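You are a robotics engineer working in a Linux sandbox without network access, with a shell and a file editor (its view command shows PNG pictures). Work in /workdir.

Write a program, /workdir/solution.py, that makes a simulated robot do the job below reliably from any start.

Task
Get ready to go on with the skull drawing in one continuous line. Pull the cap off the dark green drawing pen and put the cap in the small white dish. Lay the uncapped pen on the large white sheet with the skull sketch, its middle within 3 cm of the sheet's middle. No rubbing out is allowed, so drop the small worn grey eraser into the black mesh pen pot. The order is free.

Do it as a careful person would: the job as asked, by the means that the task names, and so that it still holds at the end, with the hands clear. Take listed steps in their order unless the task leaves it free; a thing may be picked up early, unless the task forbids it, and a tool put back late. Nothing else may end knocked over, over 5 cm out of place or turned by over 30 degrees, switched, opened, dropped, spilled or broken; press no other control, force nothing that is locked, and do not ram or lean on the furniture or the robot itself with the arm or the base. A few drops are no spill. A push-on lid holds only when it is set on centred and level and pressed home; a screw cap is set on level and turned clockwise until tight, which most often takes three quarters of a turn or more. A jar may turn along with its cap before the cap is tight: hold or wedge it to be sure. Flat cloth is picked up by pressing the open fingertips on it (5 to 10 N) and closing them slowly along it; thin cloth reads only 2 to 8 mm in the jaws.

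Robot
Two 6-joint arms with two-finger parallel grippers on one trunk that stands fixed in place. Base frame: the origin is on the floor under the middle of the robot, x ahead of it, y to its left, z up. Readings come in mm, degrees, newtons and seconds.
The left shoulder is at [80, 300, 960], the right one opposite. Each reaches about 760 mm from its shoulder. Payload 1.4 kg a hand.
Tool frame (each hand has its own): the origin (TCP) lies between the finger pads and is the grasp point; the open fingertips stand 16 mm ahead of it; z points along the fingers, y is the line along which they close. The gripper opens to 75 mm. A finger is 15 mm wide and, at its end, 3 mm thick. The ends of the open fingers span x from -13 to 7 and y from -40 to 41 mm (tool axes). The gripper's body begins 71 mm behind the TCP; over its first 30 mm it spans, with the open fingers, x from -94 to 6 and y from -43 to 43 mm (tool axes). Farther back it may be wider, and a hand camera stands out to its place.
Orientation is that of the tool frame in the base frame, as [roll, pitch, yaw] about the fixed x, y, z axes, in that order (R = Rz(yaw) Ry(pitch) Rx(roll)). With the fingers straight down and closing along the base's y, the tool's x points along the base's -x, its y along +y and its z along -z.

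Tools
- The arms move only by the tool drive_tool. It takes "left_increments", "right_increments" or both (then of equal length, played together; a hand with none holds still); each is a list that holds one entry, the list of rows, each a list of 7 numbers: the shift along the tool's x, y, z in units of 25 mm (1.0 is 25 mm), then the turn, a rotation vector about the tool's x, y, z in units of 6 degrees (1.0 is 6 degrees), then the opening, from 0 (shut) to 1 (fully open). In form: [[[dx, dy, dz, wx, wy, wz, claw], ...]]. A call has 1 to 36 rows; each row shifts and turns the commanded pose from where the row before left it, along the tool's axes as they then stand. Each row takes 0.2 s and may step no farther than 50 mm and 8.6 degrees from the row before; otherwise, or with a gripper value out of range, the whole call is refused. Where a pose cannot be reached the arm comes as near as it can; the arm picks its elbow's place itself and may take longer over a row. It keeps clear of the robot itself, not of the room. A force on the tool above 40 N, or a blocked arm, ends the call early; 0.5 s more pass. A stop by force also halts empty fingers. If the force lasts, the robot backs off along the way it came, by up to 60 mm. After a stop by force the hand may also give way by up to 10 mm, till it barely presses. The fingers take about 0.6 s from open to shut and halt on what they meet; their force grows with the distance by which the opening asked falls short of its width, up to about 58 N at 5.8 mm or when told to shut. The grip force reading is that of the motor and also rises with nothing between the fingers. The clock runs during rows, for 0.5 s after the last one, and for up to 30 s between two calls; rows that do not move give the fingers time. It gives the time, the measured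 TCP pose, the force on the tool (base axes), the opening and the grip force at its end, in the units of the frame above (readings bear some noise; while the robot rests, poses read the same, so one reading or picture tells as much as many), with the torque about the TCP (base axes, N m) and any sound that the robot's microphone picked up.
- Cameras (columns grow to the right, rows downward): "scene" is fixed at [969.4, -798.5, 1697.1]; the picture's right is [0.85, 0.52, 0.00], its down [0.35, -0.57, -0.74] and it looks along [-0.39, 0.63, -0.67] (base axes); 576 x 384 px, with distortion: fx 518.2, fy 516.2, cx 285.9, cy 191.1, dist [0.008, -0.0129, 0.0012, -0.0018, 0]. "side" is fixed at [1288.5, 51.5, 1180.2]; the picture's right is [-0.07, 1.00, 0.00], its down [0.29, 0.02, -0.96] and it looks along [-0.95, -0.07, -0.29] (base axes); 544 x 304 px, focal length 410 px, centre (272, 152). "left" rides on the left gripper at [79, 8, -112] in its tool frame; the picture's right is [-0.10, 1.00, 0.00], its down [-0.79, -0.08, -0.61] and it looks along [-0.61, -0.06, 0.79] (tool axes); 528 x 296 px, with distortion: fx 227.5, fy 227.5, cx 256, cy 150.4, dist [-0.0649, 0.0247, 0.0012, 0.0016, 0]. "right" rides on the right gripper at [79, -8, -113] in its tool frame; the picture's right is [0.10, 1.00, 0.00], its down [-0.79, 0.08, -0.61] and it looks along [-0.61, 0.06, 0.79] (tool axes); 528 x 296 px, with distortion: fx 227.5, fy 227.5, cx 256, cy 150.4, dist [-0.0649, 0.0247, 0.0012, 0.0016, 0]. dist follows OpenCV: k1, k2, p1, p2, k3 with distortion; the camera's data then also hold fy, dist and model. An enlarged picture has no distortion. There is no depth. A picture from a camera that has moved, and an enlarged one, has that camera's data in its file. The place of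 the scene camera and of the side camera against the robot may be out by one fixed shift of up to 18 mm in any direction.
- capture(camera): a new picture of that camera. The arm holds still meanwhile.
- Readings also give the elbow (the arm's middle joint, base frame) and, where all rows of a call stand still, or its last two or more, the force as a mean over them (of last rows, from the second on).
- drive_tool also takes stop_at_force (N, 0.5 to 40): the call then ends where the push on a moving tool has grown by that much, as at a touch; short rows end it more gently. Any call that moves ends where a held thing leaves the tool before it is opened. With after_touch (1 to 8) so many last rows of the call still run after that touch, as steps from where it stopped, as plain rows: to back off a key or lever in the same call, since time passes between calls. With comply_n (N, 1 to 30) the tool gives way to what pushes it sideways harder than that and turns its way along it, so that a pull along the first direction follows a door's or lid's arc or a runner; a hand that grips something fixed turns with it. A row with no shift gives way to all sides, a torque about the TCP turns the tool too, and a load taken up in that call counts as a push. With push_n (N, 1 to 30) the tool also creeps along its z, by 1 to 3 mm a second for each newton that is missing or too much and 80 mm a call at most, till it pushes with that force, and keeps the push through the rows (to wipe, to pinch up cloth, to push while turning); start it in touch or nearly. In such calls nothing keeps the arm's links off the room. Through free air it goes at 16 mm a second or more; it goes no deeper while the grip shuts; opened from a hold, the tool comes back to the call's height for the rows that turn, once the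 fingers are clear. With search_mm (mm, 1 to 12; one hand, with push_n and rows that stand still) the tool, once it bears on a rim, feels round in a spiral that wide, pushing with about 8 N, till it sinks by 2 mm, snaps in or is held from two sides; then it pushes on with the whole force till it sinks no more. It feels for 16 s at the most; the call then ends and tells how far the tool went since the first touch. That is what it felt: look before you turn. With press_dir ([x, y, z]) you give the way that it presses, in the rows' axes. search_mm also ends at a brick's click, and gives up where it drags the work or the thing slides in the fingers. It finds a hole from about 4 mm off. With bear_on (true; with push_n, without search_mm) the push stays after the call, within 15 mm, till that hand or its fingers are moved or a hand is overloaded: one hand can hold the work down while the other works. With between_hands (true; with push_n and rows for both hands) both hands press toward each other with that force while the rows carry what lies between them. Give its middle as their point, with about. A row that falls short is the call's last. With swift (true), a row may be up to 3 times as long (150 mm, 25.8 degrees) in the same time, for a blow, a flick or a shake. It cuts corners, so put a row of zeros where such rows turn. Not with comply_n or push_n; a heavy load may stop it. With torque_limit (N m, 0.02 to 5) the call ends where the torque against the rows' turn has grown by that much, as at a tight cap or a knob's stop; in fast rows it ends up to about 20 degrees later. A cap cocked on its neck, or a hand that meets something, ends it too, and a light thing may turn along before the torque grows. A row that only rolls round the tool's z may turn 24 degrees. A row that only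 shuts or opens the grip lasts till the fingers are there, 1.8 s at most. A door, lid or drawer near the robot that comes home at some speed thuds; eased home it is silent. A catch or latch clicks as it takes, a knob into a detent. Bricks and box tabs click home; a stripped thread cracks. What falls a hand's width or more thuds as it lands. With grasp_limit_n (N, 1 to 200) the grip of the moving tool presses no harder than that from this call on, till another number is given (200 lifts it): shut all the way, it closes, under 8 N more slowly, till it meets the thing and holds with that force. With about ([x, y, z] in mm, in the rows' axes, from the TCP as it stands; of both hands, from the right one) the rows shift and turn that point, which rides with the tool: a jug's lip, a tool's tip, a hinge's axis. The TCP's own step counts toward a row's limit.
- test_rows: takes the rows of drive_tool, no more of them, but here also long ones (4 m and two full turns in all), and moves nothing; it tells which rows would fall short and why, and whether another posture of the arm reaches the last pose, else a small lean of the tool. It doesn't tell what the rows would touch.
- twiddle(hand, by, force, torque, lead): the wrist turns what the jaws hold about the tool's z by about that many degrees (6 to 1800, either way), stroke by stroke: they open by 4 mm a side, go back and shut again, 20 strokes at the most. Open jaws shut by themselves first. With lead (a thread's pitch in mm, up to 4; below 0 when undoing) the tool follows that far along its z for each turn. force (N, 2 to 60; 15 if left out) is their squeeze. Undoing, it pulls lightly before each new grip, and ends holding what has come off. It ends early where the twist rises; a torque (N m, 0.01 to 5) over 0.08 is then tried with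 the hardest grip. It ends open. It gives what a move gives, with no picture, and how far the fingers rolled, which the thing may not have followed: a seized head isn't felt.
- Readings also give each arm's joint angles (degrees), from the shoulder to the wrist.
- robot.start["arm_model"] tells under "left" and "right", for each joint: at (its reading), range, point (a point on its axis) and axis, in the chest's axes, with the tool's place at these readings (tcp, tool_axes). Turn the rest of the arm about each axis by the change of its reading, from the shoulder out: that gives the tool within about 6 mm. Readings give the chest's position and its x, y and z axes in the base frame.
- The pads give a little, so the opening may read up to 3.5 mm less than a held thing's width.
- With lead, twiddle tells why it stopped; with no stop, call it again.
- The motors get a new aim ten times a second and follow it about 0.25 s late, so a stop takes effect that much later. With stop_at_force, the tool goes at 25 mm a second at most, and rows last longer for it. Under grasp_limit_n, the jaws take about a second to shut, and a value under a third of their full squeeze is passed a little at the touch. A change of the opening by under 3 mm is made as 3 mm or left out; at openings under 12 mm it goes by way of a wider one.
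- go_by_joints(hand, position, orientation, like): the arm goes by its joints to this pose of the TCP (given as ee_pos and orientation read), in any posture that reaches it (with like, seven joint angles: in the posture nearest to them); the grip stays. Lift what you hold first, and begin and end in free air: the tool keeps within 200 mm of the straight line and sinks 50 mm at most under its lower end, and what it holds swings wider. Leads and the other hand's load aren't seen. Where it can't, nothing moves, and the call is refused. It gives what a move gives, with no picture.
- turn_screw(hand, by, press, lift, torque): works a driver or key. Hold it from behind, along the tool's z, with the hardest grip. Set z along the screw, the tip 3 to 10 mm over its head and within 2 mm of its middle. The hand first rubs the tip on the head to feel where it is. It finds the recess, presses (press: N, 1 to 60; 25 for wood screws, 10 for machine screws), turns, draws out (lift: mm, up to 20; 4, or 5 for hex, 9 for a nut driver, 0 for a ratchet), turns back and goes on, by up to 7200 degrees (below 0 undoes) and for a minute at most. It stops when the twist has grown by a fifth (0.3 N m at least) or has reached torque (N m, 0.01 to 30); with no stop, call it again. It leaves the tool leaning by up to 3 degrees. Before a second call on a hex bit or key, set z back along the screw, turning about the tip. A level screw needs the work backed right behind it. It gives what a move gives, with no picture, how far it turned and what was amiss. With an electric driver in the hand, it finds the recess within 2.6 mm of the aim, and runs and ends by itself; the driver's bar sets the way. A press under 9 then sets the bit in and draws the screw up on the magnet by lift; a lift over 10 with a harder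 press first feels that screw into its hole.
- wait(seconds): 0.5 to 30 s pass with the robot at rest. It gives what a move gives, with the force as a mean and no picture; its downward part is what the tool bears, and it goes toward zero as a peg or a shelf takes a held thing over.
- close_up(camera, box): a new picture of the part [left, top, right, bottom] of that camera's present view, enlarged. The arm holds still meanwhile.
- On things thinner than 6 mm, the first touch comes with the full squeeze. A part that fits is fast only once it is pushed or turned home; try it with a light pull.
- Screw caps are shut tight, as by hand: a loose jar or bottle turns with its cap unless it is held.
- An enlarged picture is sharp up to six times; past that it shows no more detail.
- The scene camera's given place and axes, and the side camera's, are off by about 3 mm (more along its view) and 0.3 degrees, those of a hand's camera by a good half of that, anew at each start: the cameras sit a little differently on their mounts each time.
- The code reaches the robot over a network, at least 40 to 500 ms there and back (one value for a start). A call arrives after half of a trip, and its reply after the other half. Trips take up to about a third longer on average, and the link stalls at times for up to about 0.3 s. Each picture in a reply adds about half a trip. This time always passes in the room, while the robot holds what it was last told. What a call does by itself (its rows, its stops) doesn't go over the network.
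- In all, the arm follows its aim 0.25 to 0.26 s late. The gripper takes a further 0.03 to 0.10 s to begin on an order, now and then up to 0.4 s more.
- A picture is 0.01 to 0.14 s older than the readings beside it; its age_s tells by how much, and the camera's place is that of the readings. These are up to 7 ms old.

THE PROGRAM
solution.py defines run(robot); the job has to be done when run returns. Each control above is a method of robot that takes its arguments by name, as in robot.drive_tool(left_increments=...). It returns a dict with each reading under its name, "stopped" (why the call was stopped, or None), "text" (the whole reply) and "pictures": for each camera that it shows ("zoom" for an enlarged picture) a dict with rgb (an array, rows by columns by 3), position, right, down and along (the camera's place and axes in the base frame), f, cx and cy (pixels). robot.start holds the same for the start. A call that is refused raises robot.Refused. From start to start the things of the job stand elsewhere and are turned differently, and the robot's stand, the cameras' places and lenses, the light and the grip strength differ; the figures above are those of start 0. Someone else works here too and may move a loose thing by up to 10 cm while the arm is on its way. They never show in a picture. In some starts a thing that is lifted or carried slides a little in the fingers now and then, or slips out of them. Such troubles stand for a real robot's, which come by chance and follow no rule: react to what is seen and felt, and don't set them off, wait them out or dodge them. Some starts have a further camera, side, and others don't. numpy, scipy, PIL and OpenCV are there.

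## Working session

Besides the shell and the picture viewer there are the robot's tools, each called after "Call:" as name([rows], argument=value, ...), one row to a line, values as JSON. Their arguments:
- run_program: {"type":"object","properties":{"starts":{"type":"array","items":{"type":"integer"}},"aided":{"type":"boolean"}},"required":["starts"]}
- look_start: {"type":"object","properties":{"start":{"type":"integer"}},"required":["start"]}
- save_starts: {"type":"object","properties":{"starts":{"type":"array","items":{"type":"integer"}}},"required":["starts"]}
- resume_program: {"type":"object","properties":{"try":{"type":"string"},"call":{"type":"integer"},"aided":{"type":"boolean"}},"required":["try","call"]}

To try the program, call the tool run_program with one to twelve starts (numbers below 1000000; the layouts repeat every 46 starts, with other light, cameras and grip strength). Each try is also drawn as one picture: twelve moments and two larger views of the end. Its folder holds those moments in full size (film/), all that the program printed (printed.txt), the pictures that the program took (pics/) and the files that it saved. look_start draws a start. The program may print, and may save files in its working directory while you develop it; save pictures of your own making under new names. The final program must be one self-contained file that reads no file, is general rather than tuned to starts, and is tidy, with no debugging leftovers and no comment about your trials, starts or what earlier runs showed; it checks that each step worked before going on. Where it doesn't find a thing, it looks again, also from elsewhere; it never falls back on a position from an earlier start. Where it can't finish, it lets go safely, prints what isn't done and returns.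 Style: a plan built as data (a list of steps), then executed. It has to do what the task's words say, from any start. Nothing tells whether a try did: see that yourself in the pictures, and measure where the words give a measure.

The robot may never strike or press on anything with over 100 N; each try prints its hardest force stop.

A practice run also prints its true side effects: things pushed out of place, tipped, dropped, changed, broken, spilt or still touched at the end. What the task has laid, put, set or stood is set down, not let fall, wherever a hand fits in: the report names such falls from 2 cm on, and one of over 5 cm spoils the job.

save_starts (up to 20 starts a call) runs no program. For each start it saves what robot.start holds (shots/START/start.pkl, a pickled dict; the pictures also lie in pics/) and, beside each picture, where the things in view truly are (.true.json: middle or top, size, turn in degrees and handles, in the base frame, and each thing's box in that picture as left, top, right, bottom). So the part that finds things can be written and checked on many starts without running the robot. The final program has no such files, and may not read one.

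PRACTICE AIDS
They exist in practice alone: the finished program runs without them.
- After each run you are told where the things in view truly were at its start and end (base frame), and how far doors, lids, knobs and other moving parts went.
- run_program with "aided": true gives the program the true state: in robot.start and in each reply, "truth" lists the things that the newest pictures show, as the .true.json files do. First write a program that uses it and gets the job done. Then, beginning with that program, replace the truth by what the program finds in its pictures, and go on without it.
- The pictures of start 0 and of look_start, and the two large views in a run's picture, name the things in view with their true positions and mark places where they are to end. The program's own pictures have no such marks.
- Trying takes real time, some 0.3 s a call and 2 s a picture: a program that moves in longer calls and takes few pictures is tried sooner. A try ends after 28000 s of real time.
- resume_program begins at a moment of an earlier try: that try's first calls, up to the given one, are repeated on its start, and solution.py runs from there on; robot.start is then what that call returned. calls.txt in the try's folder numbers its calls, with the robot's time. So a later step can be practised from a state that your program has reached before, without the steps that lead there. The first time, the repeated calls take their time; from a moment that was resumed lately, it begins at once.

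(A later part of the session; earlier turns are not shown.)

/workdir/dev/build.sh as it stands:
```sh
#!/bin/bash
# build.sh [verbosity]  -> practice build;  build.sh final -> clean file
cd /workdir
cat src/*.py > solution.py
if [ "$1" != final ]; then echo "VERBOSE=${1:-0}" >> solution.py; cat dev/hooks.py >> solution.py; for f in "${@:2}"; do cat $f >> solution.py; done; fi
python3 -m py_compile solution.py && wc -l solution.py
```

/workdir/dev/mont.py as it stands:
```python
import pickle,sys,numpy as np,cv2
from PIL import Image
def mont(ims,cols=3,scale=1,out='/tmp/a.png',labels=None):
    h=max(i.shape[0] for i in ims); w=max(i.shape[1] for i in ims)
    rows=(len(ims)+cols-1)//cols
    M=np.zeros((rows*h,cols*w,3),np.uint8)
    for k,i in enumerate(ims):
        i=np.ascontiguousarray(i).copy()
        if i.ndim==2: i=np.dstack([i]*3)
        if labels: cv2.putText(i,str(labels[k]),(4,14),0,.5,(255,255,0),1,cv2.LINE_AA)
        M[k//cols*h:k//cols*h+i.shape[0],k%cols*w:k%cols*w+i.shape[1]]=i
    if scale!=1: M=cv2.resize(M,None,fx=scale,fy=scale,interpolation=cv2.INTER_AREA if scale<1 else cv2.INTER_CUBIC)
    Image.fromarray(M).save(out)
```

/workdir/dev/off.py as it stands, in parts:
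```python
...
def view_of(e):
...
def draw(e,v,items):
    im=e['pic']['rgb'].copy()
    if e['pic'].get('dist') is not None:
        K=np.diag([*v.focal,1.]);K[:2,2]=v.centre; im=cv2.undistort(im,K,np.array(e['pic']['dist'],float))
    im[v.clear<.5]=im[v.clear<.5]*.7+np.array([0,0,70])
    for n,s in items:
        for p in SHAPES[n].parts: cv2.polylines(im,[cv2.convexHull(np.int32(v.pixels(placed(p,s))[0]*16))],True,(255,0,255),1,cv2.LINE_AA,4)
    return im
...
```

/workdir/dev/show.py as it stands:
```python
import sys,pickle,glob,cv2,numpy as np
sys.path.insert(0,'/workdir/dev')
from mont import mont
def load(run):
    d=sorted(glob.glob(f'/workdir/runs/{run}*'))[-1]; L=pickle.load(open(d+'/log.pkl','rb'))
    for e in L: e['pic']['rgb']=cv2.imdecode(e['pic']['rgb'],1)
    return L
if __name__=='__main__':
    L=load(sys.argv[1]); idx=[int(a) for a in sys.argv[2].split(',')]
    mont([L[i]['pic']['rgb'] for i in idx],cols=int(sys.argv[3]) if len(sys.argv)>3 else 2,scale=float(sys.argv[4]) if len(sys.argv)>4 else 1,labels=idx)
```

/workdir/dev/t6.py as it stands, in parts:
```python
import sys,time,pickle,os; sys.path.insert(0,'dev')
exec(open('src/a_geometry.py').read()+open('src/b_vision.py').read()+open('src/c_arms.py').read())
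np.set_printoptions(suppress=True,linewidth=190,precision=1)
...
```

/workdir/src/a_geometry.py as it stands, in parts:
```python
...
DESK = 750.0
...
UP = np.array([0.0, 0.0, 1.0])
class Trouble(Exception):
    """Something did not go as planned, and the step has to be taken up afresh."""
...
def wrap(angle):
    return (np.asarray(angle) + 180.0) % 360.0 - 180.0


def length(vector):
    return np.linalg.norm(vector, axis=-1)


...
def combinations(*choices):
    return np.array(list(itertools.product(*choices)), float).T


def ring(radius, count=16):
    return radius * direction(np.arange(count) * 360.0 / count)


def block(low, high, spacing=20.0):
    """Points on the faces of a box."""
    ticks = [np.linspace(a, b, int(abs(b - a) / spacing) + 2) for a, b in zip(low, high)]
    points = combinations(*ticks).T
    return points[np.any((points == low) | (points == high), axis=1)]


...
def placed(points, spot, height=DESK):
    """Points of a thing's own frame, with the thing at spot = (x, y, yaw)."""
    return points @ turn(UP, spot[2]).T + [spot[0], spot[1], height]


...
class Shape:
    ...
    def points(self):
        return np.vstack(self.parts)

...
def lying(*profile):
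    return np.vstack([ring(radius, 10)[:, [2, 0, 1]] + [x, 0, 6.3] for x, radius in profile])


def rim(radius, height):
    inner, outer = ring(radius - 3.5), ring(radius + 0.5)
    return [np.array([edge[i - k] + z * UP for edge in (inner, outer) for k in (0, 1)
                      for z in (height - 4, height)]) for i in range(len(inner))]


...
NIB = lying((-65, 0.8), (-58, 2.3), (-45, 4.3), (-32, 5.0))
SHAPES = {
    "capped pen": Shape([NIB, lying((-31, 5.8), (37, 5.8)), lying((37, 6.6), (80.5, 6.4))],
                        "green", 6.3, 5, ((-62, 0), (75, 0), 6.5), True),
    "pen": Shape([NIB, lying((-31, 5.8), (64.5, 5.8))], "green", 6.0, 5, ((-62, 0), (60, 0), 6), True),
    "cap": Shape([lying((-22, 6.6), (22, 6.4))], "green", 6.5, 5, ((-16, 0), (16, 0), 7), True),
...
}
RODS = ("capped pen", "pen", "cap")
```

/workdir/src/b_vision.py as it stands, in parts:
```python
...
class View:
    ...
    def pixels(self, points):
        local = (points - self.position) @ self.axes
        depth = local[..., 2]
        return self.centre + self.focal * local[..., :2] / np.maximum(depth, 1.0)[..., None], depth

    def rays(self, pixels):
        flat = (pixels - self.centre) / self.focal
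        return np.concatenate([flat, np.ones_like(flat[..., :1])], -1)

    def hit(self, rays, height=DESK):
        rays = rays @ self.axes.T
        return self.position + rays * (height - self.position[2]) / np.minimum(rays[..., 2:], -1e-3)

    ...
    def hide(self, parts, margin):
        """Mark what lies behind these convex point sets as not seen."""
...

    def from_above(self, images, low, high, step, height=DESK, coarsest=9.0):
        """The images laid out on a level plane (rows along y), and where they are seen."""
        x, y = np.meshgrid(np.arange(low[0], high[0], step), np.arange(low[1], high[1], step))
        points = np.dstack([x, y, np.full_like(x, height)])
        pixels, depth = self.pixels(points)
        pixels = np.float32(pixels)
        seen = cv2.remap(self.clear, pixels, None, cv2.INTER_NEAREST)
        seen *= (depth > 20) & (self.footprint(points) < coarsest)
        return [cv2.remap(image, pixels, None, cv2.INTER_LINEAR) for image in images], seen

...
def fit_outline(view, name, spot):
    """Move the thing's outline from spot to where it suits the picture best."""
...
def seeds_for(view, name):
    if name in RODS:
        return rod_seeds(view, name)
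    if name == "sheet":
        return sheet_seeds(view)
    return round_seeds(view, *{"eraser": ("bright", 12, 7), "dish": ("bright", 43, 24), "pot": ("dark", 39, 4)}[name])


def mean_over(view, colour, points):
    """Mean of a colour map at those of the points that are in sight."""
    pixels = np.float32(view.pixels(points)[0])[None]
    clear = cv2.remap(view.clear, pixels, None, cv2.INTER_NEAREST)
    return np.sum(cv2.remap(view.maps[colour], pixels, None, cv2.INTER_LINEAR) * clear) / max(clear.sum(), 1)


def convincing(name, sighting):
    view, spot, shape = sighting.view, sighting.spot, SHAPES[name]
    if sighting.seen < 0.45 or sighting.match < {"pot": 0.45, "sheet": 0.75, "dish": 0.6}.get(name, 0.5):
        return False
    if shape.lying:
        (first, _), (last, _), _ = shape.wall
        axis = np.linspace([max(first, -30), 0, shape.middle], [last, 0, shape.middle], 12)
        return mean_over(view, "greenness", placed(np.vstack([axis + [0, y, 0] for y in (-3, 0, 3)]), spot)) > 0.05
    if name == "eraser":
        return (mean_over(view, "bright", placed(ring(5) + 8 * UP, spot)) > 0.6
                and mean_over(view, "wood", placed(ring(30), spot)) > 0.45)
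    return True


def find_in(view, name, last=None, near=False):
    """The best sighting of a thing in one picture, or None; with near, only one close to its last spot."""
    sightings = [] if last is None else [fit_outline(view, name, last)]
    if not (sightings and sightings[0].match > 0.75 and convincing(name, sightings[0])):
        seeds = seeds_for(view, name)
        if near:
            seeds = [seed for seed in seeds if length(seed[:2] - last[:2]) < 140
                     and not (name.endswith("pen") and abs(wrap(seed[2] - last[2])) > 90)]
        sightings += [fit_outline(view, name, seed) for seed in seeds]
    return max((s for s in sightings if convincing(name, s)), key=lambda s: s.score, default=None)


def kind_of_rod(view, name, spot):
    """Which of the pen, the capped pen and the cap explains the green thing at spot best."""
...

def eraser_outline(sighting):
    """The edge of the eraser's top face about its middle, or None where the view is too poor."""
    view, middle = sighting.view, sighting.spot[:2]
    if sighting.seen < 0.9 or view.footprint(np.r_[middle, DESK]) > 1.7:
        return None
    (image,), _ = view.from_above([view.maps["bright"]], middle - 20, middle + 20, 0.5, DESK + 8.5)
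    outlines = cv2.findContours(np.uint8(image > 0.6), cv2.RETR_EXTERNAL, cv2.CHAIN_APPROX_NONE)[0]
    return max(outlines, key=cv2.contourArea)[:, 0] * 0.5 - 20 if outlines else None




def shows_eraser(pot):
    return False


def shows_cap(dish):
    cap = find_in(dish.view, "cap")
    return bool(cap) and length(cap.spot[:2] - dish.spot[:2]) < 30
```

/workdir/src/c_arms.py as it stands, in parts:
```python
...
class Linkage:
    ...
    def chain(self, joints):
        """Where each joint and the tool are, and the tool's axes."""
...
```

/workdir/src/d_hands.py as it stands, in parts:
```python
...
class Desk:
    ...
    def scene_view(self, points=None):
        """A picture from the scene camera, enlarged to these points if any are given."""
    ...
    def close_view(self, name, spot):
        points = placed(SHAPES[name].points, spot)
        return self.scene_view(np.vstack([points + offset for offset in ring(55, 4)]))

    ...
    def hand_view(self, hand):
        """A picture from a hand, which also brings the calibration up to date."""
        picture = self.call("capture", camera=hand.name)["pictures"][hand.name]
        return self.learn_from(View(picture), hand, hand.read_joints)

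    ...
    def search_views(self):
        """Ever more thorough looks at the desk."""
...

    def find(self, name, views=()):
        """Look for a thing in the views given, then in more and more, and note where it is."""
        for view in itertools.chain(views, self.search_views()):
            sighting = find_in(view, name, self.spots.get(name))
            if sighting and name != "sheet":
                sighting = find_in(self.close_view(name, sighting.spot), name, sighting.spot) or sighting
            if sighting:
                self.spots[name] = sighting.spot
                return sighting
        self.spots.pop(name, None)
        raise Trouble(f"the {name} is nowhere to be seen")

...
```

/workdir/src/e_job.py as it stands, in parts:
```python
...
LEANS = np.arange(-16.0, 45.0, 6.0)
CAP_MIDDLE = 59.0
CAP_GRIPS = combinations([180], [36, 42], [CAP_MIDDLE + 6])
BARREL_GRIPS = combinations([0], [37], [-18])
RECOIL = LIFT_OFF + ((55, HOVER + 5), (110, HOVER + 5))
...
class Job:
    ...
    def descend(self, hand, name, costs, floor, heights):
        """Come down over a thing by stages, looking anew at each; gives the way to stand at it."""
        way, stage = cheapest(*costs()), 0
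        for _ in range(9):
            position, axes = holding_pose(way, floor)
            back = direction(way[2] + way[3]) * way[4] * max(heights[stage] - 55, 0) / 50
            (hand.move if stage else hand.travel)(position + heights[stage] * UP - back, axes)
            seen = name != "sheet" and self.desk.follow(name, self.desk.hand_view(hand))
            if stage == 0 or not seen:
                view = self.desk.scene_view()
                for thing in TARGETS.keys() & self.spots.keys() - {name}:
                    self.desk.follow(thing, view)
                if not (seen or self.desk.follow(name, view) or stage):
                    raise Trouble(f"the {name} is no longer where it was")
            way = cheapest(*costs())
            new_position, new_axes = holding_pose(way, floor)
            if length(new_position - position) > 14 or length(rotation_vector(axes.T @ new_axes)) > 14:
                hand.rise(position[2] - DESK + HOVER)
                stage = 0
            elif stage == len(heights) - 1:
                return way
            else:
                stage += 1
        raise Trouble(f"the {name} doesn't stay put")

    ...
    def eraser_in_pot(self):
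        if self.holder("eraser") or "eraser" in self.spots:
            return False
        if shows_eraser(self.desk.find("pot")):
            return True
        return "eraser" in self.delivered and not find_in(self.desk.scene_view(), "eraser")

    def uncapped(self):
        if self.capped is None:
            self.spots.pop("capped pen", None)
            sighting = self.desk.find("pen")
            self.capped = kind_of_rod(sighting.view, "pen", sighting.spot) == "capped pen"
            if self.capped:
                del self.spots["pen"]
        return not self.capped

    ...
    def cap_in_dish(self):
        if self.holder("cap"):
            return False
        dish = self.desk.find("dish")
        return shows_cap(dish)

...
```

View /tmp/a.png

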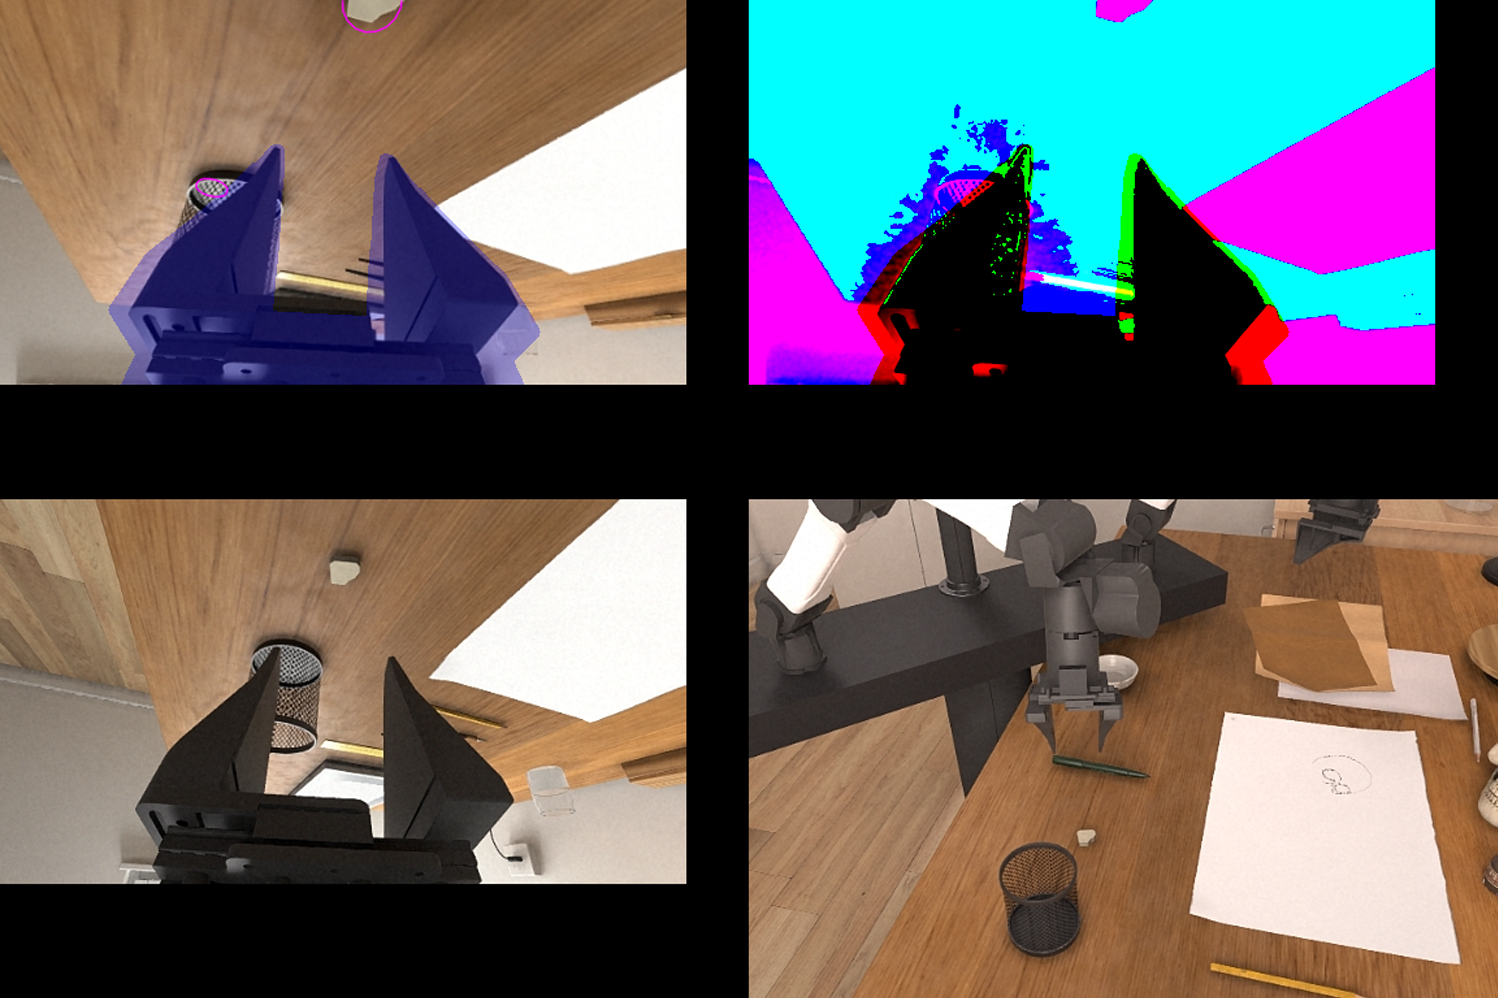

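```bash
cd /workdir && python3 - <<'E'
import re
def sub(f,a,b):
    s=open(f).read(); assert s.count(a)==1,(f,a,s.count(a)); open(f,'w').write(s.replace(a,b))
A,B,C,D,E_='src/a_geometry.py','src/b_vision.py','src/c_arms.py','src/d_hands.py','src/e_job.py'
sub(A,'''def block(low''','''def disc(radius):
    return np.vstack([ring(r, round(4 * r)) for r in np.arange(1.0, radius, 1.5)])


def block(low''')
sub(A,'''    "pen": Shape([NIB, lying((-31, 5.8), (64.5, 5.8))], "green", 6.0, 5, ((-62, 0), (60, 0), 6), True),''',
'''    "pen": Shape([NIB, BARREL, lying((37, 5.0), (64.5, 5.0))], "green", 6.0, 5, ((-62, 0), (60, 0), 6), True),''')
sub(A,'''Shape([NIB, lying((-31, 5.8), (37, 5.8)), lying((37, 6.6), (80.5, 6.4))],''','''Shape([NIB, BARREL, lying((37, 6.6), (80.5, 6.4))],''')
sub(A,'''SHAPES = {''','''BARREL = lying((-31, 5.8), (37, 5.8))
SHAPES = {''')
sub(A,'''RODS = ("capped pen", "pen", "cap")\n''','')
s=open(B).read()
s=s.replace('if name in RODS:','if SHAPES[name].lying:')
i=s.index('def mean_over'); j=s.index('def convincing')
s=s[:i]+s[j:]
s=s.replace('mean_over(view, ','view.mean(')
s=s.replace('''    def from_above(self''','''    def without(self, parts, margin):
        view = copy.copy(self)
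        view.clear = self.clear.copy()
        view.hide(parts, margin)
        return view

    def sample(self, image, points):
        return cv2.remap(image, np.float32(self.pixels(points)[0]), None, cv2.INTER_LINEAR)

    def mean(self, colour, points):
        """Mean of a colour map at those of the points that are in sight."""
        values, clear = (self.sample(image, points[None]) for image in (self.maps[colour], self.clear))
        return np.sum(values * clear) / max(clear.sum(), 1)

    def from_above(self''')
i=s.index('def find_in'); j=s.index('def eraser_outline')
s=s[:i]+'''def find_in(view, name, last=None, within=None):
    """The best sighting of a thing in one picture, or None; with within, only one so close to its last spot."""
    def near(spot):
        return within is None or (length(spot[:2] - last[:2]) < within
                                  and not (name.endswith("pen") and abs(wrap(spot[2] - last[2])) > 90))

    sightings = [] if last is None else [fit_outline(view, name, last)]
    if not (sightings and sightings[0].match > 0.75 and convincing(name, sightings[0])):
        sightings += [fit_outline(view, name, seed) for seed in seeds_for(view, name) if near(seed)]
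    return max((s for s in sightings if near(s.spot) and convincing(name, s)), key=lambda s: s.score, default=None)


def rod_length(sighting):
    """How many mm the dark green runs on, unbroken, along a pen's axis."""
    view, reach = sighting.view, 130
    strip = combinations(range(-reach, reach + 1), (-2, -1, 0, 1, 2), [6.3]).T
    green = view.sample(view.maps["green"], placed(strip, sighting.spot).reshape(-1, 5, 3)).max(1) > 0.5
    gaps = np.flatnonzero(np.convolve(green, np.ones(5), "same") == 0)
    return gaps[gaps >= reach].min(initial=2 * reach) - gaps[gaps <= reach].max(initial=0) - 5


'''+s[j:]
i=s.index('\n\n\n\ndef shows_eraser')
s=s[:i]+'''

def shows_eraser(pot):
    """Whether something light lies on the pot's dark floor."""
    return pot.view.mean("bright", placed(disc(35) + 8 * UP, pot.spot)) > 0.02


def shows_cap(dish):
    """Whether something dark green shows through the dish's rim."""
    opening = placed(disc(38) + 28 * UP, dish.spot)
    return dish.view.mean("green", opening) > 0.07 and dish.view.mean("greenness", opening) > 0.005
'''
open(B,'w').write(s)
s=open(D).read()
i=s.index('    def find(self')
s=s[:i]+'''    def sight(self, name, view, last, within=None):
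        """Like find_in, but what shows in or through the pot's mesh doesn't count."""
        if name != "pot" and "pot" in self.spots:
            view = view.without([placed(SHAPES["pot"].points, self.spots["pot"])], 2)
        return find_in(view, name, last, within)

    def find(self, name, views=()):
        """Look for a thing in the views given, then in more and more, and note where it is."""
        for view in itertools.chain(views, self.search_views()):
            sighting = self.sight(name, view, self.spots.get(name))
            if sighting and name != "sheet":
                sighting = self.sight(name, self.close_view(name, sighting.spot), sighting.spot) or sighting
            if sighting:
                self.spots[name] = sighting.spot
                return sighting
        self.spots.pop(name, None)
        raise Trouble(f"the {name} is nowhere to be seen")

    def follow(self, name, view, within):
        """Note where a thing is, if the view shows it at or near its last place."""
        sighting = self.sight(name, view, self.spots[name], within)
        if sighting:
            self.spots[name] = sighting.spot
        return sighting
'''
open(D,'w').write(s)
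sub(E_,'self.desk.follow(name, self.desk.hand_view(hand))','self.desk.follow(name, self.desk.hand_view(hand), 35)')
sub(E_,'self.desk.follow(thing, view)','self.desk.follow(thing, view, 140)')
sub(E_,'self.desk.follow(name, view) or stage','self.desk.follow(name, view, 140) or stage')
sub(E_,'''            sighting = self.desk.find("pen")
            self.capped = kind_of_rod(sighting.view, "pen", sighting.spot) == "capped pen"
''','''            self.capped = rod_length(self.desk.find("pen")) > CAPPED_LENGTH
''')
sub(E_,'''CAP_MIDDLE = 59.0
''','''CAP_MIDDLE = 59.0
CAPPED_LENGTH = 139
''')
sub(E_,'''        dish = self.desk.find("dish")
        return shows_cap(dish)''','''        return shows_cap(self.desk.find("dish"))''')
sub(E_,'''not find_in(self.desk.scene_view(), "eraser")''','''not self.desk.sight("eraser", self.desk.scene_view(), None)''')
E
cat > /tmp/t.py <<'E'
exec(open('/workdir/dev/off.py').read())
for r in ('008_start0','010_start0','010_start1','010_start2'):
    L=load(r)
    for i,e in enumerate(L[:52]):
        if not e['zoom'] or e['pic']['f']<1500: continue
        v=view_of(e); T={t['name']:t for t in e['truth'] or []}
        c=v.hit(v.rays(np.array(v.size)/2.),DESK+20)
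        out=[]
        s=find_in(v,'pen')
        if s and length(s.spot[:2]-c[:2])<60: out.append(('len',rod_length(s),'%.2f'%s.match, T.get('drawing pen',{}).get('centre'),T.get('pen cap',{}).get('centre')))
        s=find_in(v,'pot')
        if s and length(s.spot[:2]-c[:2])<80: out.append(('pot',shows_eraser(s),'%.3f'%v.mean('bright',placed(disc(35)+8*UP,s.spot))))
        s=find_in(v,'dish')
        if s and length(s.spot[:2]-c[:2])<80: out.append(('dish',shows_cap(s)))
        if out: print(r,i,out)
E
python3 /tmp/t.py
```

```text
008_start0 5 [('dish', np.False_)]
008_start0 6 [('pot', np.False_, '0.000')]
008_start0 8 [('len', np.int64(147), '0.75', [411.0, 12.0, 756.0], None)]
008_start0 20 [('len', np.int64(146), '0.75', [411.0, 12.0, 756.0], None)]
010_start0 5 [('dish', np.False_)]
010_start0 6 [('pot', np.False_, '0.000')]
010_start0 8 [('len', np.int64(147), '0.75', [411.0, 12.0, 756.0], None)]
010_start0 20 [('pot', np.True_, '0.081')]
010_start0 23 [('len', np.int64(146), '0.75', [411.0, 12.0, 756.0], None)]
010_start0 35 [('len', np.int64(134), '0.91', [633.0, 217.0, 756.0], [379.0, -5.0, 803.0])]
010_start0 40 [('dish', np.True_)]
010_start0 42 [('pot', np.True_, '0.082')]
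010_start0 47 [('len', np.int64(134), '0.91', [633.0, 217.0, 756.0], [247.0, 273.0, 763.0])]
010_start0 49 [('dish', np.True_)]
010_start1 5 [('dish', np.False_)]
010_start1 8 [('len', np.int64(152), '0.80', [411.0, 12.0, 756.0], None)]
010_start1 15 [('len', np.int64(148), '0.81', [411.0, 12.0, 756.0], None)]
010_start1 41 [('len', np.int64(147), '0.84', [381.0, 87.0, 756.0], None)]
010_start1 43 [('len', np.int64(147), '0.84', [381.0, 87.0, 756.0], None)]
010_start1 45 [('len', np.int64(148), '0.84', [381.0, 87.0, 756.0], None)]
010_start2 5 [('dish', np.False_)]
010_start2 6 [('pot', np.False_, '0.000')]
010_start2 8 [('len', np.int64(153), '0.82', [447.0, 48.0, 756.0], None)]
010_start2 23 [('len', np.int64(149), '0.84', [447.0, 48.0, 756.0], None)]
010_start2 42 [('dish', np.True_)]
010_start2 49 [('dish', np.True_)]
```

```bash
cd /workdir && sed -i 's/CAPPED_LENGTH = 139/CAPPED_LENGTH = 140/' src/e_job.py; cat > /tmp/t.py <<'E'
exec(open('/workdir/dev/off.py').read())
ims=[]
for r,i in (('010_start1',6),('010_start1',38),('010_start2',20)):
    e=load(r)[i]; v=view_of(e); c=v.hit(v.rays(np.array(v.size)/2.),DESK+20)
    s=find_in(v,'pot'); s2=find_in(v,'pot',e['spots'].get('pot',np.array([600,-188,0.])))
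    print(c,seeds_for(v,'pot'),s and (s.spot,s.match),s2 and (s2.spot,s2.match,v.mean('bright',placed(disc(35)+8*UP,s2.spot))))
    ims+=[draw(e,v,[('pot',s2.spot)]),np.uint8(np.dstack([v.maps['dark']]*3)*255)]
mont(ims,cols=2,scale=0.8)
E
python3 /tmp/t.py
```

```text
[ 556.79 -178.07  770.  ] [array([ 578., -176.,    0.])] (array([ 578. , -178.1,    0. ]), np.float32(0.6817788)) (array([ 576.41, -179.11,    0.  ]), np.float32(0.7122032), np.float32(0.00022705185))
[ 582.47 -188.27  770.  ] [array([ 602., -184.,    0.])] (array([ 604.66, -188.2 ,    0.  ]), np.float32(0.7718843)) (array([ 604.43, -188.1 ,    0.  ]), np.float32(0.7761358), np.float32(0.07986482))
[ 665.68 -141.81  770.  ] [array([ 670., -128.,    0.])] (array([ 676.79, -129.05,    0.  ]), np.float32(0.81726986)) (array([ 675.98, -129.38,    0.  ]), np.float32(0.81493795), np.float32(0.032899663))
```

```bash
cd /workdir && sed -i 's/pot.spot)) > 0.02$/pot.spot)) > 0.012/' src/b_vision.py && dev/build.sh
```

```text
1454 solution.py
```

Call:
run_program(starts=[1,3,4,5,6,7,8,9], aided=true)

```text
start 1: the program ran to its end; ended at 214 s after 161 calls; force stops 0; side effects: none; picture: runs/011_start1/film.png
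truly, at the start (base frame, mm): drawing pen middle [411.0, 12.0, 756.0], turned 133.0 degrees; mixing dish middle [219.0, 141.0, 765.0], turned 150.0 degrees; drawing sheet middle [639.0, 209.0, 750.0], its own corners [[390.0, 250.0, 750.0], [679.0, -42.0, 758.0], [890.0, 169.0, 754.0], [593.0, 465.0, 754.0]], 100% lying open; worn eraser middle [508.0, -81.0, 754.0], turned 14.0 degrees; pen pot middle [600.0, -188.0, 799.0], turned -178.0 degrees; blank sheet middle [441.0, 527.0, 750.0], its own corners [[262.0, 500.0, 750.0], [407.0, 349.0, 753.0], [620.0, 555.0, 757.0], [475.0, 706.0, 750.0]], 100% lying open; brown wrapping paper middle [297.0, 514.0, 752.0], its own corners [[133.0, 507.0, 750.0], [330.0, 389.0, 752.0], [475.0, 516.0, 753.0], [217.0, 689.0, 756.0]], 100% lying open; buff packing paper middle [318.0, 542.0, 752.0], its own corners [[117.0, 575.0, 756.0], [341.0, 357.0, 760.0], [509.0, 515.0, 761.0], [286.0, 745.0, 756.0]], 100% lying open; pen cap middle [367.0, -27.0, 756.0], turned 133.0 degrees; white pastel pencil middle [640.0, 547.0, 754.0], turned -52.0 degrees; model skull middle [782.0, 496.0, 826.0], turned -5.0 degrees
truly, at the end (base frame, mm): drawing pen middle [644.0, 199.0, 756.0], turned 51.0 degrees; mixing dish middle [219.0, 141.0, 765.0], turned 149.0 degrees; drawing sheet middle [639.0, 209.0, 750.0], its own corners [[390.0, 250.0, 750.0], [679.0, -42.0, 758.0], [890.0, 169.0, 754.0], [593.0, 465.0, 754.0]], 100% lying open; worn eraser middle [588.0, -207.0, 764.0], turned 38.0 degrees; pen pot middle [600.0, -188.0, 799.0], turned -178.0 degrees; brown wrapping paper middle [297.0, 514.0, 752.0], its own corners [[133.0, 507.0, 750.0], [330.0, 389.0, 752.0], [475.0, 516.0, 753.0], [217.0, 689.0, 756.0]], 100%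 lying open; buff packing paper middle [318.0, 542.0, 752.0], its own corners [[117.0, 575.0, 756.0], [341.0, 357.0, 760.0], [509.0, 515.0, 761.0], [286.0, 745.0, 756.0]], 100% lying open; blank sheet middle [441.0, 527.0, 750.0], its own corners [[262.0, 500.0, 750.0], [407.0, 349.0, 753.0], [620.0, 555.0, 757.0], [475.0, 706.0, 750.0]], 100% lying open; pen cap middle [220.0, 138.0, 763.0], turned 0.0 degrees; white pastel pencil middle [640.0, 547.0, 754.0], turned -52.0 degrees; turntable plate middle [594.0, 764.0, 788.0], turned to -0.0 degrees (shut 0.0, open 360.0)
truly, parts that move: turntable plate turns from 0 (shut) to 360 (open) degrees: -0 at the start, -0 to -0 on the way, -0 at the end
!! call 60 pull the cap off the pen it slipped out of the fingers
The job is done.
calls 161 pics 68 cpu 17

start 3: the program ran to its end; ended at 127 s after 116 calls; force stops 0; side effects: none; picture: runs/011_start3/film.png
truly, at the start (base frame, mm): drawing pen middle [376.0, 48.0, 756.0], turned 133.0 degrees; mixing dish middle [249.0, 139.0, 765.0], turned -82.0 degrees; drawing sheet middle [603.0, 245.0, 750.0], its own corners [[354.0, 285.0, 750.0], [643.0, -7.0, 758.0], [854.0, 204.0, 754.0], [557.0, 501.0, 754.0]], 100% lying open; worn eraser middle [545.0, -215.0, 754.0], turned -117.0 degrees; pen pot middle [510.0, -78.0, 799.0], turned -175.0 degrees; blank sheet middle [406.0, 563.0, 750.0], its own corners [[226.0, 535.0, 750.0], [372.0, 384.0, 753.0], [585.0, 591.0, 757.0], [440.0, 741.0, 750.0]], 100% lying open; brown wrapping paper middle [262.0, 550.0, 752.0], its own corners [[98.0, 543.0, 750.0], [294.0, 424.0, 752.0], [439.0, 551.0, 753.0], [181.0, 724.0, 756.0]], 100% lying open; pen cap middle [332.0, 9.0, 756.0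], turned 133.0 degrees; buff packing paper middle [283.0, 578.0, 752.0], its own corners [[81.0, 611.0, 756.0], [306.0, 392.0, 760.0], [474.0, 550.0, 761.0], [251.0, 780.0, 756.0]], 100% lying open; white pastel pencil middle [605.0, 582.0, 754.0], turned -52.0 degrees; ink bottle cap middle [809.0, 341.0, 803.0], turned -25.0 degrees; ink bottle middle [809.0, 341.0, 778.0], turned -25.0 degrees; model skull middle [747.0, 531.0, 826.0], turned -5.0 degrees
truly, at the end (base frame, mm): drawing pen middle [598.0, 247.0, 756.0], turned -148.0 degrees; mixing dish middle [251.0, 153.0, 765.0], turned -82.0 degrees; drawing sheet middle [604.0, 245.0, 750.0], its own corners [[356.0, 286.0, 750.0], [644.0, -6.0, 758.0], [856.0, 205.0, 754.0], [559.0, 501.0, 754.0]], 100% lying open; worn eraser middle [509.0, -76.0, 758.0], turned -100.0 degrees; pen pot middle [510.0, -78.0, 799.0], turned -175.0 degrees; brown wrapping paper middle [262.0, 550.0, 752.0], its own corners [[98.0, 543.0, 750.0], [294.0, 424.0, 752.0], [439.0, 551.0, 753.0], [181.0, 724.0, 756.0]], 100% lying open; buff packing paper middle [283.0, 578.0, 752.0], its own corners [[81.0, 611.0, 756.0], [306.0, 392.0, 760.0], [474.0, 550.0, 761.0], [251.0, 780.0, 756.0]], 100% lying open; blank sheet middle [406.0, 563.0, 750.0], its own corners [[226.0, 535.0, 750.0], [372.0, 384.0, 753.0], [585.0, 591.0, 757.0], [440.0, 741.0, 750.0]], 100% lying open; white pastel pencil middle [605.0, 582.0, 754.0], turned -52.0 degrees; pen cap middle [250.0, 150.0, 765.0], turned 76.0 degrees; turntable plate middle [559.0, 799.0, 788.0], turned to -0.0 degrees (shut 0.0, open 360.0); model turntable middle [559.0, 799.0, 765.0], turned -45.0 degrees
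truly, parts that move: turntable plate turns from 0 (shut) to 360 (open) degrees: -0 at the start, -0 to -0 on the way, -0 at the end
The job is done.
calls 116 pics 46 cpu 10

start 4: the program ran to its end; ended at 187 s after 134 calls; force stops 0; side effects: none; picture: runs/011_start4/film.png
truly, at the start (base frame, mm): drawing pen middle [411.0, 12.0, 756.0], turned 133.0 degrees; mixing dish middle [301.0, 132.0, 765.0], turned -87.0 degrees; drawing sheet middle [639.0, 209.0, 750.0], its own corners [[390.0, 250.0, 750.0], [679.0, -42.0, 758.0], [890.0, 169.0, 754.0], [593.0, 465.0, 754.0]], 100% lying open; worn eraser middle [473.0, -228.0, 754.0], turned -149.0 degrees; pen pot middle [512.0, -99.0, 799.0], turned 143.0 degrees; blank sheet middle [441.0, 527.0, 750.0], its own corners [[262.0, 500.0, 750.0], [407.0, 349.0, 753.0], [620.0, 555.0, 757.0], [475.0, 706.0, 750.0]], 100% lying open; brown wrapping paper middle [297.0, 514.0, 752.0], its own corners [[133.0, 507.0, 750.0], [330.0, 389.0, 752.0], [475.0, 516.0, 753.0], [217.0, 689.0, 756.0]], 100% lying open; buff packing paper middle [318.0, 542.0, 752.0], its own corners [[117.0, 575.0, 756.0], [341.0, 357.0, 760.0], [509.0, 515.0, 761.0], [286.0, 745.0, 756.0]], 100% lying open; pen cap middle [367.0, -27.0, 756.0], turned 133.0 degrees; white pastel pencil middle [640.0, 547.0, 754.0], turned -52.0 degrees; model skull middle [782.0, 496.0, 826.0], turned -5.0 degrees
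truly, at the end (base frame, mm): drawing pen middle [636.0, 213.0, 756.0], turned -128.0 degrees; mixing dish middle [302.0, 133.0, 765.0], turned -88.0 degrees; drawing sheet middle [637.0, 208.0, 750.0], its own corners [[388.0, 246.0, 750.0], [679.0, -43.0, 758.0], [888.0, 169.0, 754.0], [589.0, 463.0, 754.0]], 100% lying open; worn eraser middle [509.0, -95.0, 758.0], turned -125.0 degrees; pen pot middle [512.0, -99.0, 799.0], turned 143.0 degrees; brown wrapping paper middle [297.0, 514.0, 752.0], its own corners [[133.0, 507.0, 750.0], [330.0, 389.0, 752.0], [475.0, 516.0, 753.0], [217.0, 689.0, 756.0]], 100% lying open; buff packing paper middle [318.0, 542.0, 752.0], its own corners [[117.0, 575.0, 756.0], [341.0, 357.0, 760.0], [509.0, 515.0, 761.0], [286.0, 745.0, 756.0]], 100% lying open; blank sheet middle [441.0, 527.0, 750.0], its own corners [[262.0, 500.0, 750.0], [407.0, 349.0, 753.0], [620.0, 555.0, 757.0], [475.0, 706.0, 750.0]], 100% lying open; pen cap middle [300.0, 134.0, 763.0], turned 1.0 degrees; white pastel pencil middle [640.0, 547.0, 754.0], turned -52.0 degrees; turntable plate middle [594.0, 764.0, 788.0], turned to -0.0 degrees (shut 0.0, open 360.0)
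truly, parts that move: turntable plate turns from 0 (shut) to 360 (open) degrees: -0 at the start, -0 to -0 on the way, -0 at the end
!! call 56 pull the cap off the pen it slipped out of the fingers
The job is done.
calls 134 pics 55 cpu 13

start 5: the program ran to its end; ended at 149 s after 112 calls; force stops 0; side effects: none; picture: runs/011_start5/film.png
truly, at the start (base frame, mm): drawing pen middle [411.0, 12.0, 756.0], turned 133.0 degrees; mixing dish middle [327.0, 144.0, 765.0], turned -149.0 degrees; drawing sheet middle [639.0, 209.0, 750.0], its own corners [[390.0, 250.0, 750.0], [679.0, -42.0, 758.0], [890.0, 169.0, 754.0], [593.0, 465.0, 754.0]], 100% lying open; worn eraser middle [474.0, -40.0, 754.0], turned 167.0 degrees; pen pot middle [657.0, -170.0, 799.0], turned -3.0 degrees; blank sheet middle [441.0, 527.0, 750.0], its own corners [[262.0, 500.0, 750.0], [407.0, 349.0, 753.0], [620.0, 555.0, 757.0], [475.0, 706.0, 750.0]], 100% lying open; brown wrapping paper middle [297.0, 514.0, 752.0], its own corners [[133.0, 507.0, 750.0], [330.0, 389.0, 752.0], [475.0, 516.0, 753.0], [217.0, 689.0, 756.0]], 100% lying open; buff packing paper middle [318.0, 542.0, 752.0], its own corners [[117.0, 575.0, 756.0], [341.0, 357.0, 760.0], [509.0, 515.0, 761.0], [286.0, 745.0, 756.0]], 100% lying open; pen cap middle [367.0, -27.0, 756.0], turned 133.0 degrees; white pastel pencil middle [640.0, 547.0, 754.0], turned -52.0 degrees; model skull middle [782.0, 496.0, 826.0], turned -5.0 degrees
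truly, at the end (base frame, mm): drawing pen middle [640.0, 208.0, 756.0], turned -128.0 degrees; mixing dish middle [327.0, 147.0, 765.0], turned -150.0 degrees; drawing sheet middle [642.0, 214.0, 750.0], its own corners [[394.0, 256.0, 750.0], [680.0, -38.0, 758.0], [893.0, 171.0, 754.0], [598.0, 470.0, 754.0]], 100% lying open; worn eraser middle [684.0, -168.0, 764.0], turned 86.0 degrees; pen pot middle [657.0, -170.0, 799.0], turned -2.0 degrees; brown wrapping paper middle [297.0, 514.0, 752.0], its own corners [[133.0, 507.0, 750.0], [330.0, 389.0, 752.0], [475.0, 516.0, 753.0], [217.0, 689.0, 756.0]], 100% lying open; buff packing paper middle [318.0, 542.0, 752.0], its own corners [[117.0, 575.0, 756.0], [341.0, 357.0, 760.0], [509.0, 515.0, 761.0], [286.0, 745.0, 756.0]], 100% lying open; blank sheet middle [441.0, 527.0, 750.0], its own corners [[262.0, 500.0, 750.0], [407.0, 349.0, 753.0], [620.0, 555.0, 757.0], [475.0, 706.0, 750.0]], 100% lying open; pen cap middle [328.0, 148.0, 763.0], turned -180.0 degrees
truly, parts that move: turntable plate turns from 0 (shut) to 360 (open) degrees: -0 at the start, -0 to -0 on the way, -0 at the end
The job is done.
calls 112 pics 47 cpu 11

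start 6: the program ran to its end; ended at 180 s after 119 calls; force stops 0; side effects: none; picture: runs/011_start6/film.png
truly, at the start (base frame, mm): drawing pen middle [411.0, 12.0, 756.0], turned 133.0 degrees; mixing dish middle [402.0, 99.0, 765.0], turned -60.0 degrees; drawing sheet middle [639.0, 209.0, 750.0], its own corners [[390.0, 250.0, 750.0], [679.0, -42.0, 758.0], [890.0, 169.0, 754.0], [593.0, 465.0, 754.0]], 100% lying open; worn eraser middle [360.0, -128.0, 754.0], turned -109.0 degrees; pen pot middle [630.0, -170.0, 799.0], turned 24.0 degrees; blank sheet middle [441.0, 527.0, 750.0], its own corners [[262.0, 500.0, 750.0], [407.0, 349.0, 753.0], [620.0, 555.0, 757.0], [475.0, 706.0, 750.0]], 100% lying open; brown wrapping paper middle [297.0, 514.0, 752.0], its own corners [[133.0, 507.0, 750.0], [330.0, 389.0, 752.0], [475.0, 516.0, 753.0], [217.0, 689.0, 756.0]], 100% lying open; buff packing paper middle [318.0, 542.0, 752.0], its own corners [[117.0, 575.0, 756.0], [341.0, 357.0, 760.0], [509.0, 515.0, 761.0], [286.0, 745.0, 756.0]], 100% lying open; pen cap middle [367.0, -27.0, 756.0], turned 133.0 degrees; white pastel pencil middle [640.0, 547.0, 754.0], turned -52.0 degrees; model skull middle [782.0, 496.0, 826.0], turned -5.0 degrees
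truly, at the end (base frame, mm): drawing pen middle [634.0, 208.0, 756.0], turned -141.0 degrees; mixing dish middle [404.0, 108.0, 765.0], turned -63.0 degrees; drawing sheet middle [638.0, 209.0, 750.0], its own corners [[390.0, 249.0, 750.0], [679.0, -43.0, 758.0], [890.0, 168.0, 754.0], [592.0, 464.0, 754.0]], 100% lying open; worn eraser middle [648.0, -164.0, 764.0], turned -128.0 degrees; pen pot middle [630.0, -170.0, 799.0], turned 24.0 degrees; brown wrapping paper middle [297.0, 514.0, 752.0], its own corners [[133.0, 507.0, 750.0], [330.0, 389.0, 752.0], [475.0, 516.0, 753.0], [217.0, 689.0, 756.0]], 100% lying open; buff packing paper middle [318.0, 542.0, 752.0], its own corners [[117.0, 575.0, 756.0], [341.0, 357.0, 760.0], [509.0, 515.0, 761.0], [286.0, 745.0, 756.0]], 100% lying open; blank sheet middle [441.0, 527.0, 750.0], its own corners [[262.0, 500.0, 750.0], [407.0, 349.0, 753.0], [620.0, 555.0, 757.0], [475.0, 706.0, 750.0]], 100% lying open; white pastel pencil middle [640.0, 547.0, 754.0], turned -52.0 degrees; pen cap middle [402.0, 103.0, 763.0], turned -180.0 degrees; turntable plate middle [594.0, 764.0, 788.0], turned to -0.0 degrees (shut 0.0, open 360.0); model turntable middle [594.0, 764.0, 765.0], turned -45.0 degrees
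truly, parts that move: turntable plate turns from 0 (shut) to 360 (open) degrees: -0 at the start, -0 to -0 on the way, -0 at the end
The job is done.
calls 119 pics 48 cpu 12

start 7: the program ran to its end; ended at 130 s after 123 calls; force stops 0; side effects: none; picture: runs/011_start7/film.png
truly, at the start (base frame, mm): drawing pen middle [376.0, 48.0, 756.0], turned 133.0 degrees; mixing dish middle [346.0, 197.0, 765.0], turned 176.0 degrees; drawing sheet middle [603.0, 245.0, 750.0], its own corners [[354.0, 285.0, 750.0], [643.0, -7.0, 758.0], [854.0, 204.0, 754.0], [557.0, 501.0, 754.0]], 100% lying open; worn eraser middle [530.0, -234.0, 754.0], turned 131.0 degrees; pen pot middle [596.0, -107.0, 799.0], turned 158.0 degrees; blank sheet middle [406.0, 563.0, 750.0], its own corners [[226.0, 535.0, 750.0], [372.0, 384.0, 753.0], [585.0, 591.0, 757.0], [440.0, 741.0, 750.0]], 100% lying open; brown wrapping paper middle [262.0, 550.0, 752.0], its own corners [[98.0, 543.0, 750.0], [294.0, 424.0, 752.0], [439.0, 551.0, 753.0], [181.0, 724.0, 756.0]], 100% lying open; buff packing paper middle [283.0, 578.0, 752.0], its own corners [[81.0, 611.0, 756.0], [306.0, 392.0, 760.0], [474.0, 550.0, 761.0], [251.0, 780.0, 756.0]], 100% lying open; pen cap middle [332.0, 9.0, 756.0], turned 133.0 degrees; white pastel pencil middle [605.0, 582.0, 754.0], turned -52.0 degrees; ink bottle cap middle [809.0, 341.0, 803.0], turned -25.0 degrees; ink bottle middle [809.0, 341.0, 778.0], turned -25.0 degrees; model skull middle [747.0, 531.0, 826.0], turned -5.0 degrees
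truly, at the end (base frame, mm): drawing pen middle [608.0, 234.0, 756.0], turned -149.0 degrees; mixing dish middle [349.0, 207.0, 765.0], turned 174.0 degrees; drawing sheet middle [605.0, 246.0, 750.0], its own corners [[356.0, 288.0, 750.0], [644.0, -5.0, 758.0], [856.0, 205.0, 754.0], [560.0, 503.0, 754.0]], 100% lying open; worn eraser middle [612.0, -113.0, 763.0], turned -90.0 degrees; pen pot middle [596.0, -107.0, 799.0], turned 158.0 degrees; brown wrapping paper middle [262.0, 550.0, 752.0], its own corners [[98.0, 543.0, 750.0], [294.0, 424.0, 752.0], [439.0, 551.0, 753.0], [181.0, 724.0, 756.0]], 100% lying open; buff packing paper middle [283.0, 578.0, 752.0], its own corners [[81.0, 611.0, 756.0], [306.0, 392.0, 760.0], [474.0, 550.0, 761.0], [251.0, 780.0, 756.0]], 100% lying open; blank sheet middle [406.0, 563.0, 750.0], its own corners [[226.0, 535.0, 750.0], [372.0, 384.0, 753.0], [585.0, 591.0, 757.0], [440.0, 741.0, 750.0]], 100% lying open; pen cap middle [347.0, 203.0, 763.0], turned 170.0 degrees; turntable plate middle [559.0, 799.0, 788.0], turned to -0.0 degrees (shut 0.0, open 360.0)
truly, parts that move: turntable plate turns from 0 (shut) to 360 (open) degrees: -0 at the start, -0 to -0 on the way, -0 at the end
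The job is done.
calls 123 pics 48 cpu 11

start 8: the program ran to its end; ended at 336 s after 327 calls; force stops 0; side effects: none; picture: runs/011_start8/film.png
truly, at the start (base frame, mm): drawing pen middle [411.0, 12.0, 756.0], turned 133.0 degrees; mixing dish middle [383.0, 109.0, 765.0], turned 75.0 degrees; drawing sheet middle [639.0, 209.0, 750.0], its own corners [[390.0, 250.0, 750.0], [679.0, -42.0, 758.0], [890.0, 169.0, 754.0], [593.0, 465.0, 754.0]], 100% lying open; worn eraser middle [649.0, -129.0, 754.0], turned 151.0 degrees; pen pot middle [675.0, -228.0, 799.0], turned 142.0 degrees; blank sheet middle [441.0, 527.0, 750.0], its own corners [[262.0, 500.0, 750.0], [407.0, 349.0, 753.0], [620.0, 555.0, 757.0], [475.0, 706.0, 750.0]], 100% lying open; brown wrapping paper middle [297.0, 514.0, 752.0], its own corners [[133.0, 507.0, 750.0], [330.0, 389.0, 752.0], [475.0, 516.0, 753.0], [217.0, 689.0, 756.0]], 100% lying open; buff packing paper middle [318.0, 542.0, 752.0], its own corners [[117.0, 575.0, 756.0], [341.0, 357.0, 760.0], [509.0, 515.0, 761.0], [286.0, 745.0, 756.0]], 100% lying open; pen cap middle [367.0, -27.0, 756.0], turned 133.0 degrees; white pastel pencil middle [640.0, 547.0, 754.0], turned -52.0 degrees; model skull middle [782.0, 496.0, 826.0], turned -5.0 degrees
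truly, at the end (base frame, mm): drawing pen middle [612.0, 160.0, 756.0], turned -130.0 degrees; mixing dish middle [346.0, 155.0, 765.0], turned 76.0 degrees; drawing sheet middle [678.0, 233.0, 750.0], its own corners [[428.0, 271.0, 750.0], [720.0, -18.0, 758.0], [929.0, 195.0, 754.0], [629.0, 489.0, 754.0]], 100% lying open; worn eraser middle [653.0, -216.0, 765.0], turned -40.0 degrees; pen pot middle [675.0, -229.0, 799.0], turned 142.0 degrees; brown wrapping paper middle [297.0, 514.0, 752.0], its own corners [[133.0, 507.0, 750.0], [330.0, 389.0, 752.0], [475.0, 516.0, 753.0], [217.0, 689.0, 756.0]], 100% lying open; buff packing paper middle [318.0, 542.0, 752.0], its own corners [[117.0, 575.0, 756.0], [341.0, 357.0, 760.0], [509.0, 515.0, 761.0], [286.0, 745.0, 756.0]], 100% lying open; blank sheet middle [441.0, 527.0, 750.0], its own corners [[262.0, 500.0, 750.0], [407.0, 349.0, 753.0], [620.0, 555.0, 757.0], [475.0, 706.0, 750.0]], 100% lying open; pen cap middle [342.0, 149.0, 763.0], turned 151.0 degrees; turntable plate middle [594.0, 764.0, 788.0], turned to -0.0 degrees (shut 0.0, open 360.0)
truly, parts that move: turntable plate turns from 0 (shut) to 360 (open) degrees: -0 at the start, -0 to -0 on the way, -0 at the end
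Not done: lay the pen on the middle of the sheet (it does not look done).
calls 327 pics 144 cpu 30

start 9: the program ran to its end; ended at 167 s after 121 calls; force stops 0; side effects: none; picture: runs/011_start9/film.png
truly, at the start (base frame, mm): drawing pen middle [447.0, 48.0, 756.0], turned 133.0 degrees; mixing dish middle [403.0, 208.0, 765.0], turned -95.0 degrees; drawing sheet middle [674.0, 245.0, 750.0], its own corners [[425.0, 285.0, 750.0], [714.0, -7.0, 758.0], [925.0, 204.0, 754.0], [628.0, 501.0, 754.0]], 100% lying open; worn eraser middle [486.0, -9.0, 754.0], turned -54.0 degrees; pen pot middle [600.0, -9.0, 799.0], turned -26.0 degrees; brown wrapping paper middle [333.0, 550.0, 752.0], its own corners [[169.0, 543.0, 750.0], [365.0, 424.0, 752.0], [510.0, 551.0, 753.0], [252.0, 724.0, 756.0]], 100% lying open; blank sheet middle [477.0, 563.0, 750.0], its own corners [[297.0, 535.0, 750.0], [443.0, 384.0, 753.0], [656.0, 591.0, 757.0], [510.0, 741.0, 750.0]], 100% lying open; buff packing paper middle [354.0, 578.0, 752.0], its own corners [[152.0, 611.0, 756.0], [377.0, 392.0, 760.0], [545.0, 550.0, 761.0], [321.0, 780.0, 756.0]], 100% lying open; pen cap middle [402.0, 9.0, 756.0], turned 133.0 degrees; white pastel pencil middle [675.0, 582.0, 754.0], turned -52.0 degrees
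truly, at the end (base frame, mm): drawing pen middle [666.0, 254.0, 756.0], turned -99.0 degrees; mixing dish middle [404.0, 210.0, 765.0], turned -97.0 degrees; drawing sheet middle [672.0, 245.0, 750.0], its own corners [[423.0, 284.0, 750.0], [713.0, -6.0, 758.0], [923.0, 205.0, 754.0], [625.0, 500.0, 754.0]], 100% lying open; worn eraser middle [609.0, -3.0, 758.0], turned -56.0 degrees; pen pot middle [600.0, -9.0, 799.0], turned -26.0 degrees; brown wrapping paper middle [333.0, 550.0, 752.0], its own corners [[169.0, 543.0, 750.0], [365.0, 424.0, 752.0], [510.0, 551.0, 753.0], [252.0, 724.0, 756.0]], 100% lying open; buff packing paper middle [354.0, 578.0, 752.0], its own corners [[152.0, 611.0, 756.0], [377.0, 392.0, 760.0], [545.0, 550.0, 761.0], [321.0, 780.0, 756.0]], 100% lying open; blank sheet middle [477.0, 563.0, 750.0], its own corners [[297.0, 535.0, 750.0], [443.0, 384.0, 753.0], [656.0, 591.0, 757.0], [510.0, 741.0, 750.0]], 100% lying open; pen cap middle [403.0, 217.0, 763.0], turned 148.0 degrees
The job is done.
calls 121 pics 48 cpu 12
```

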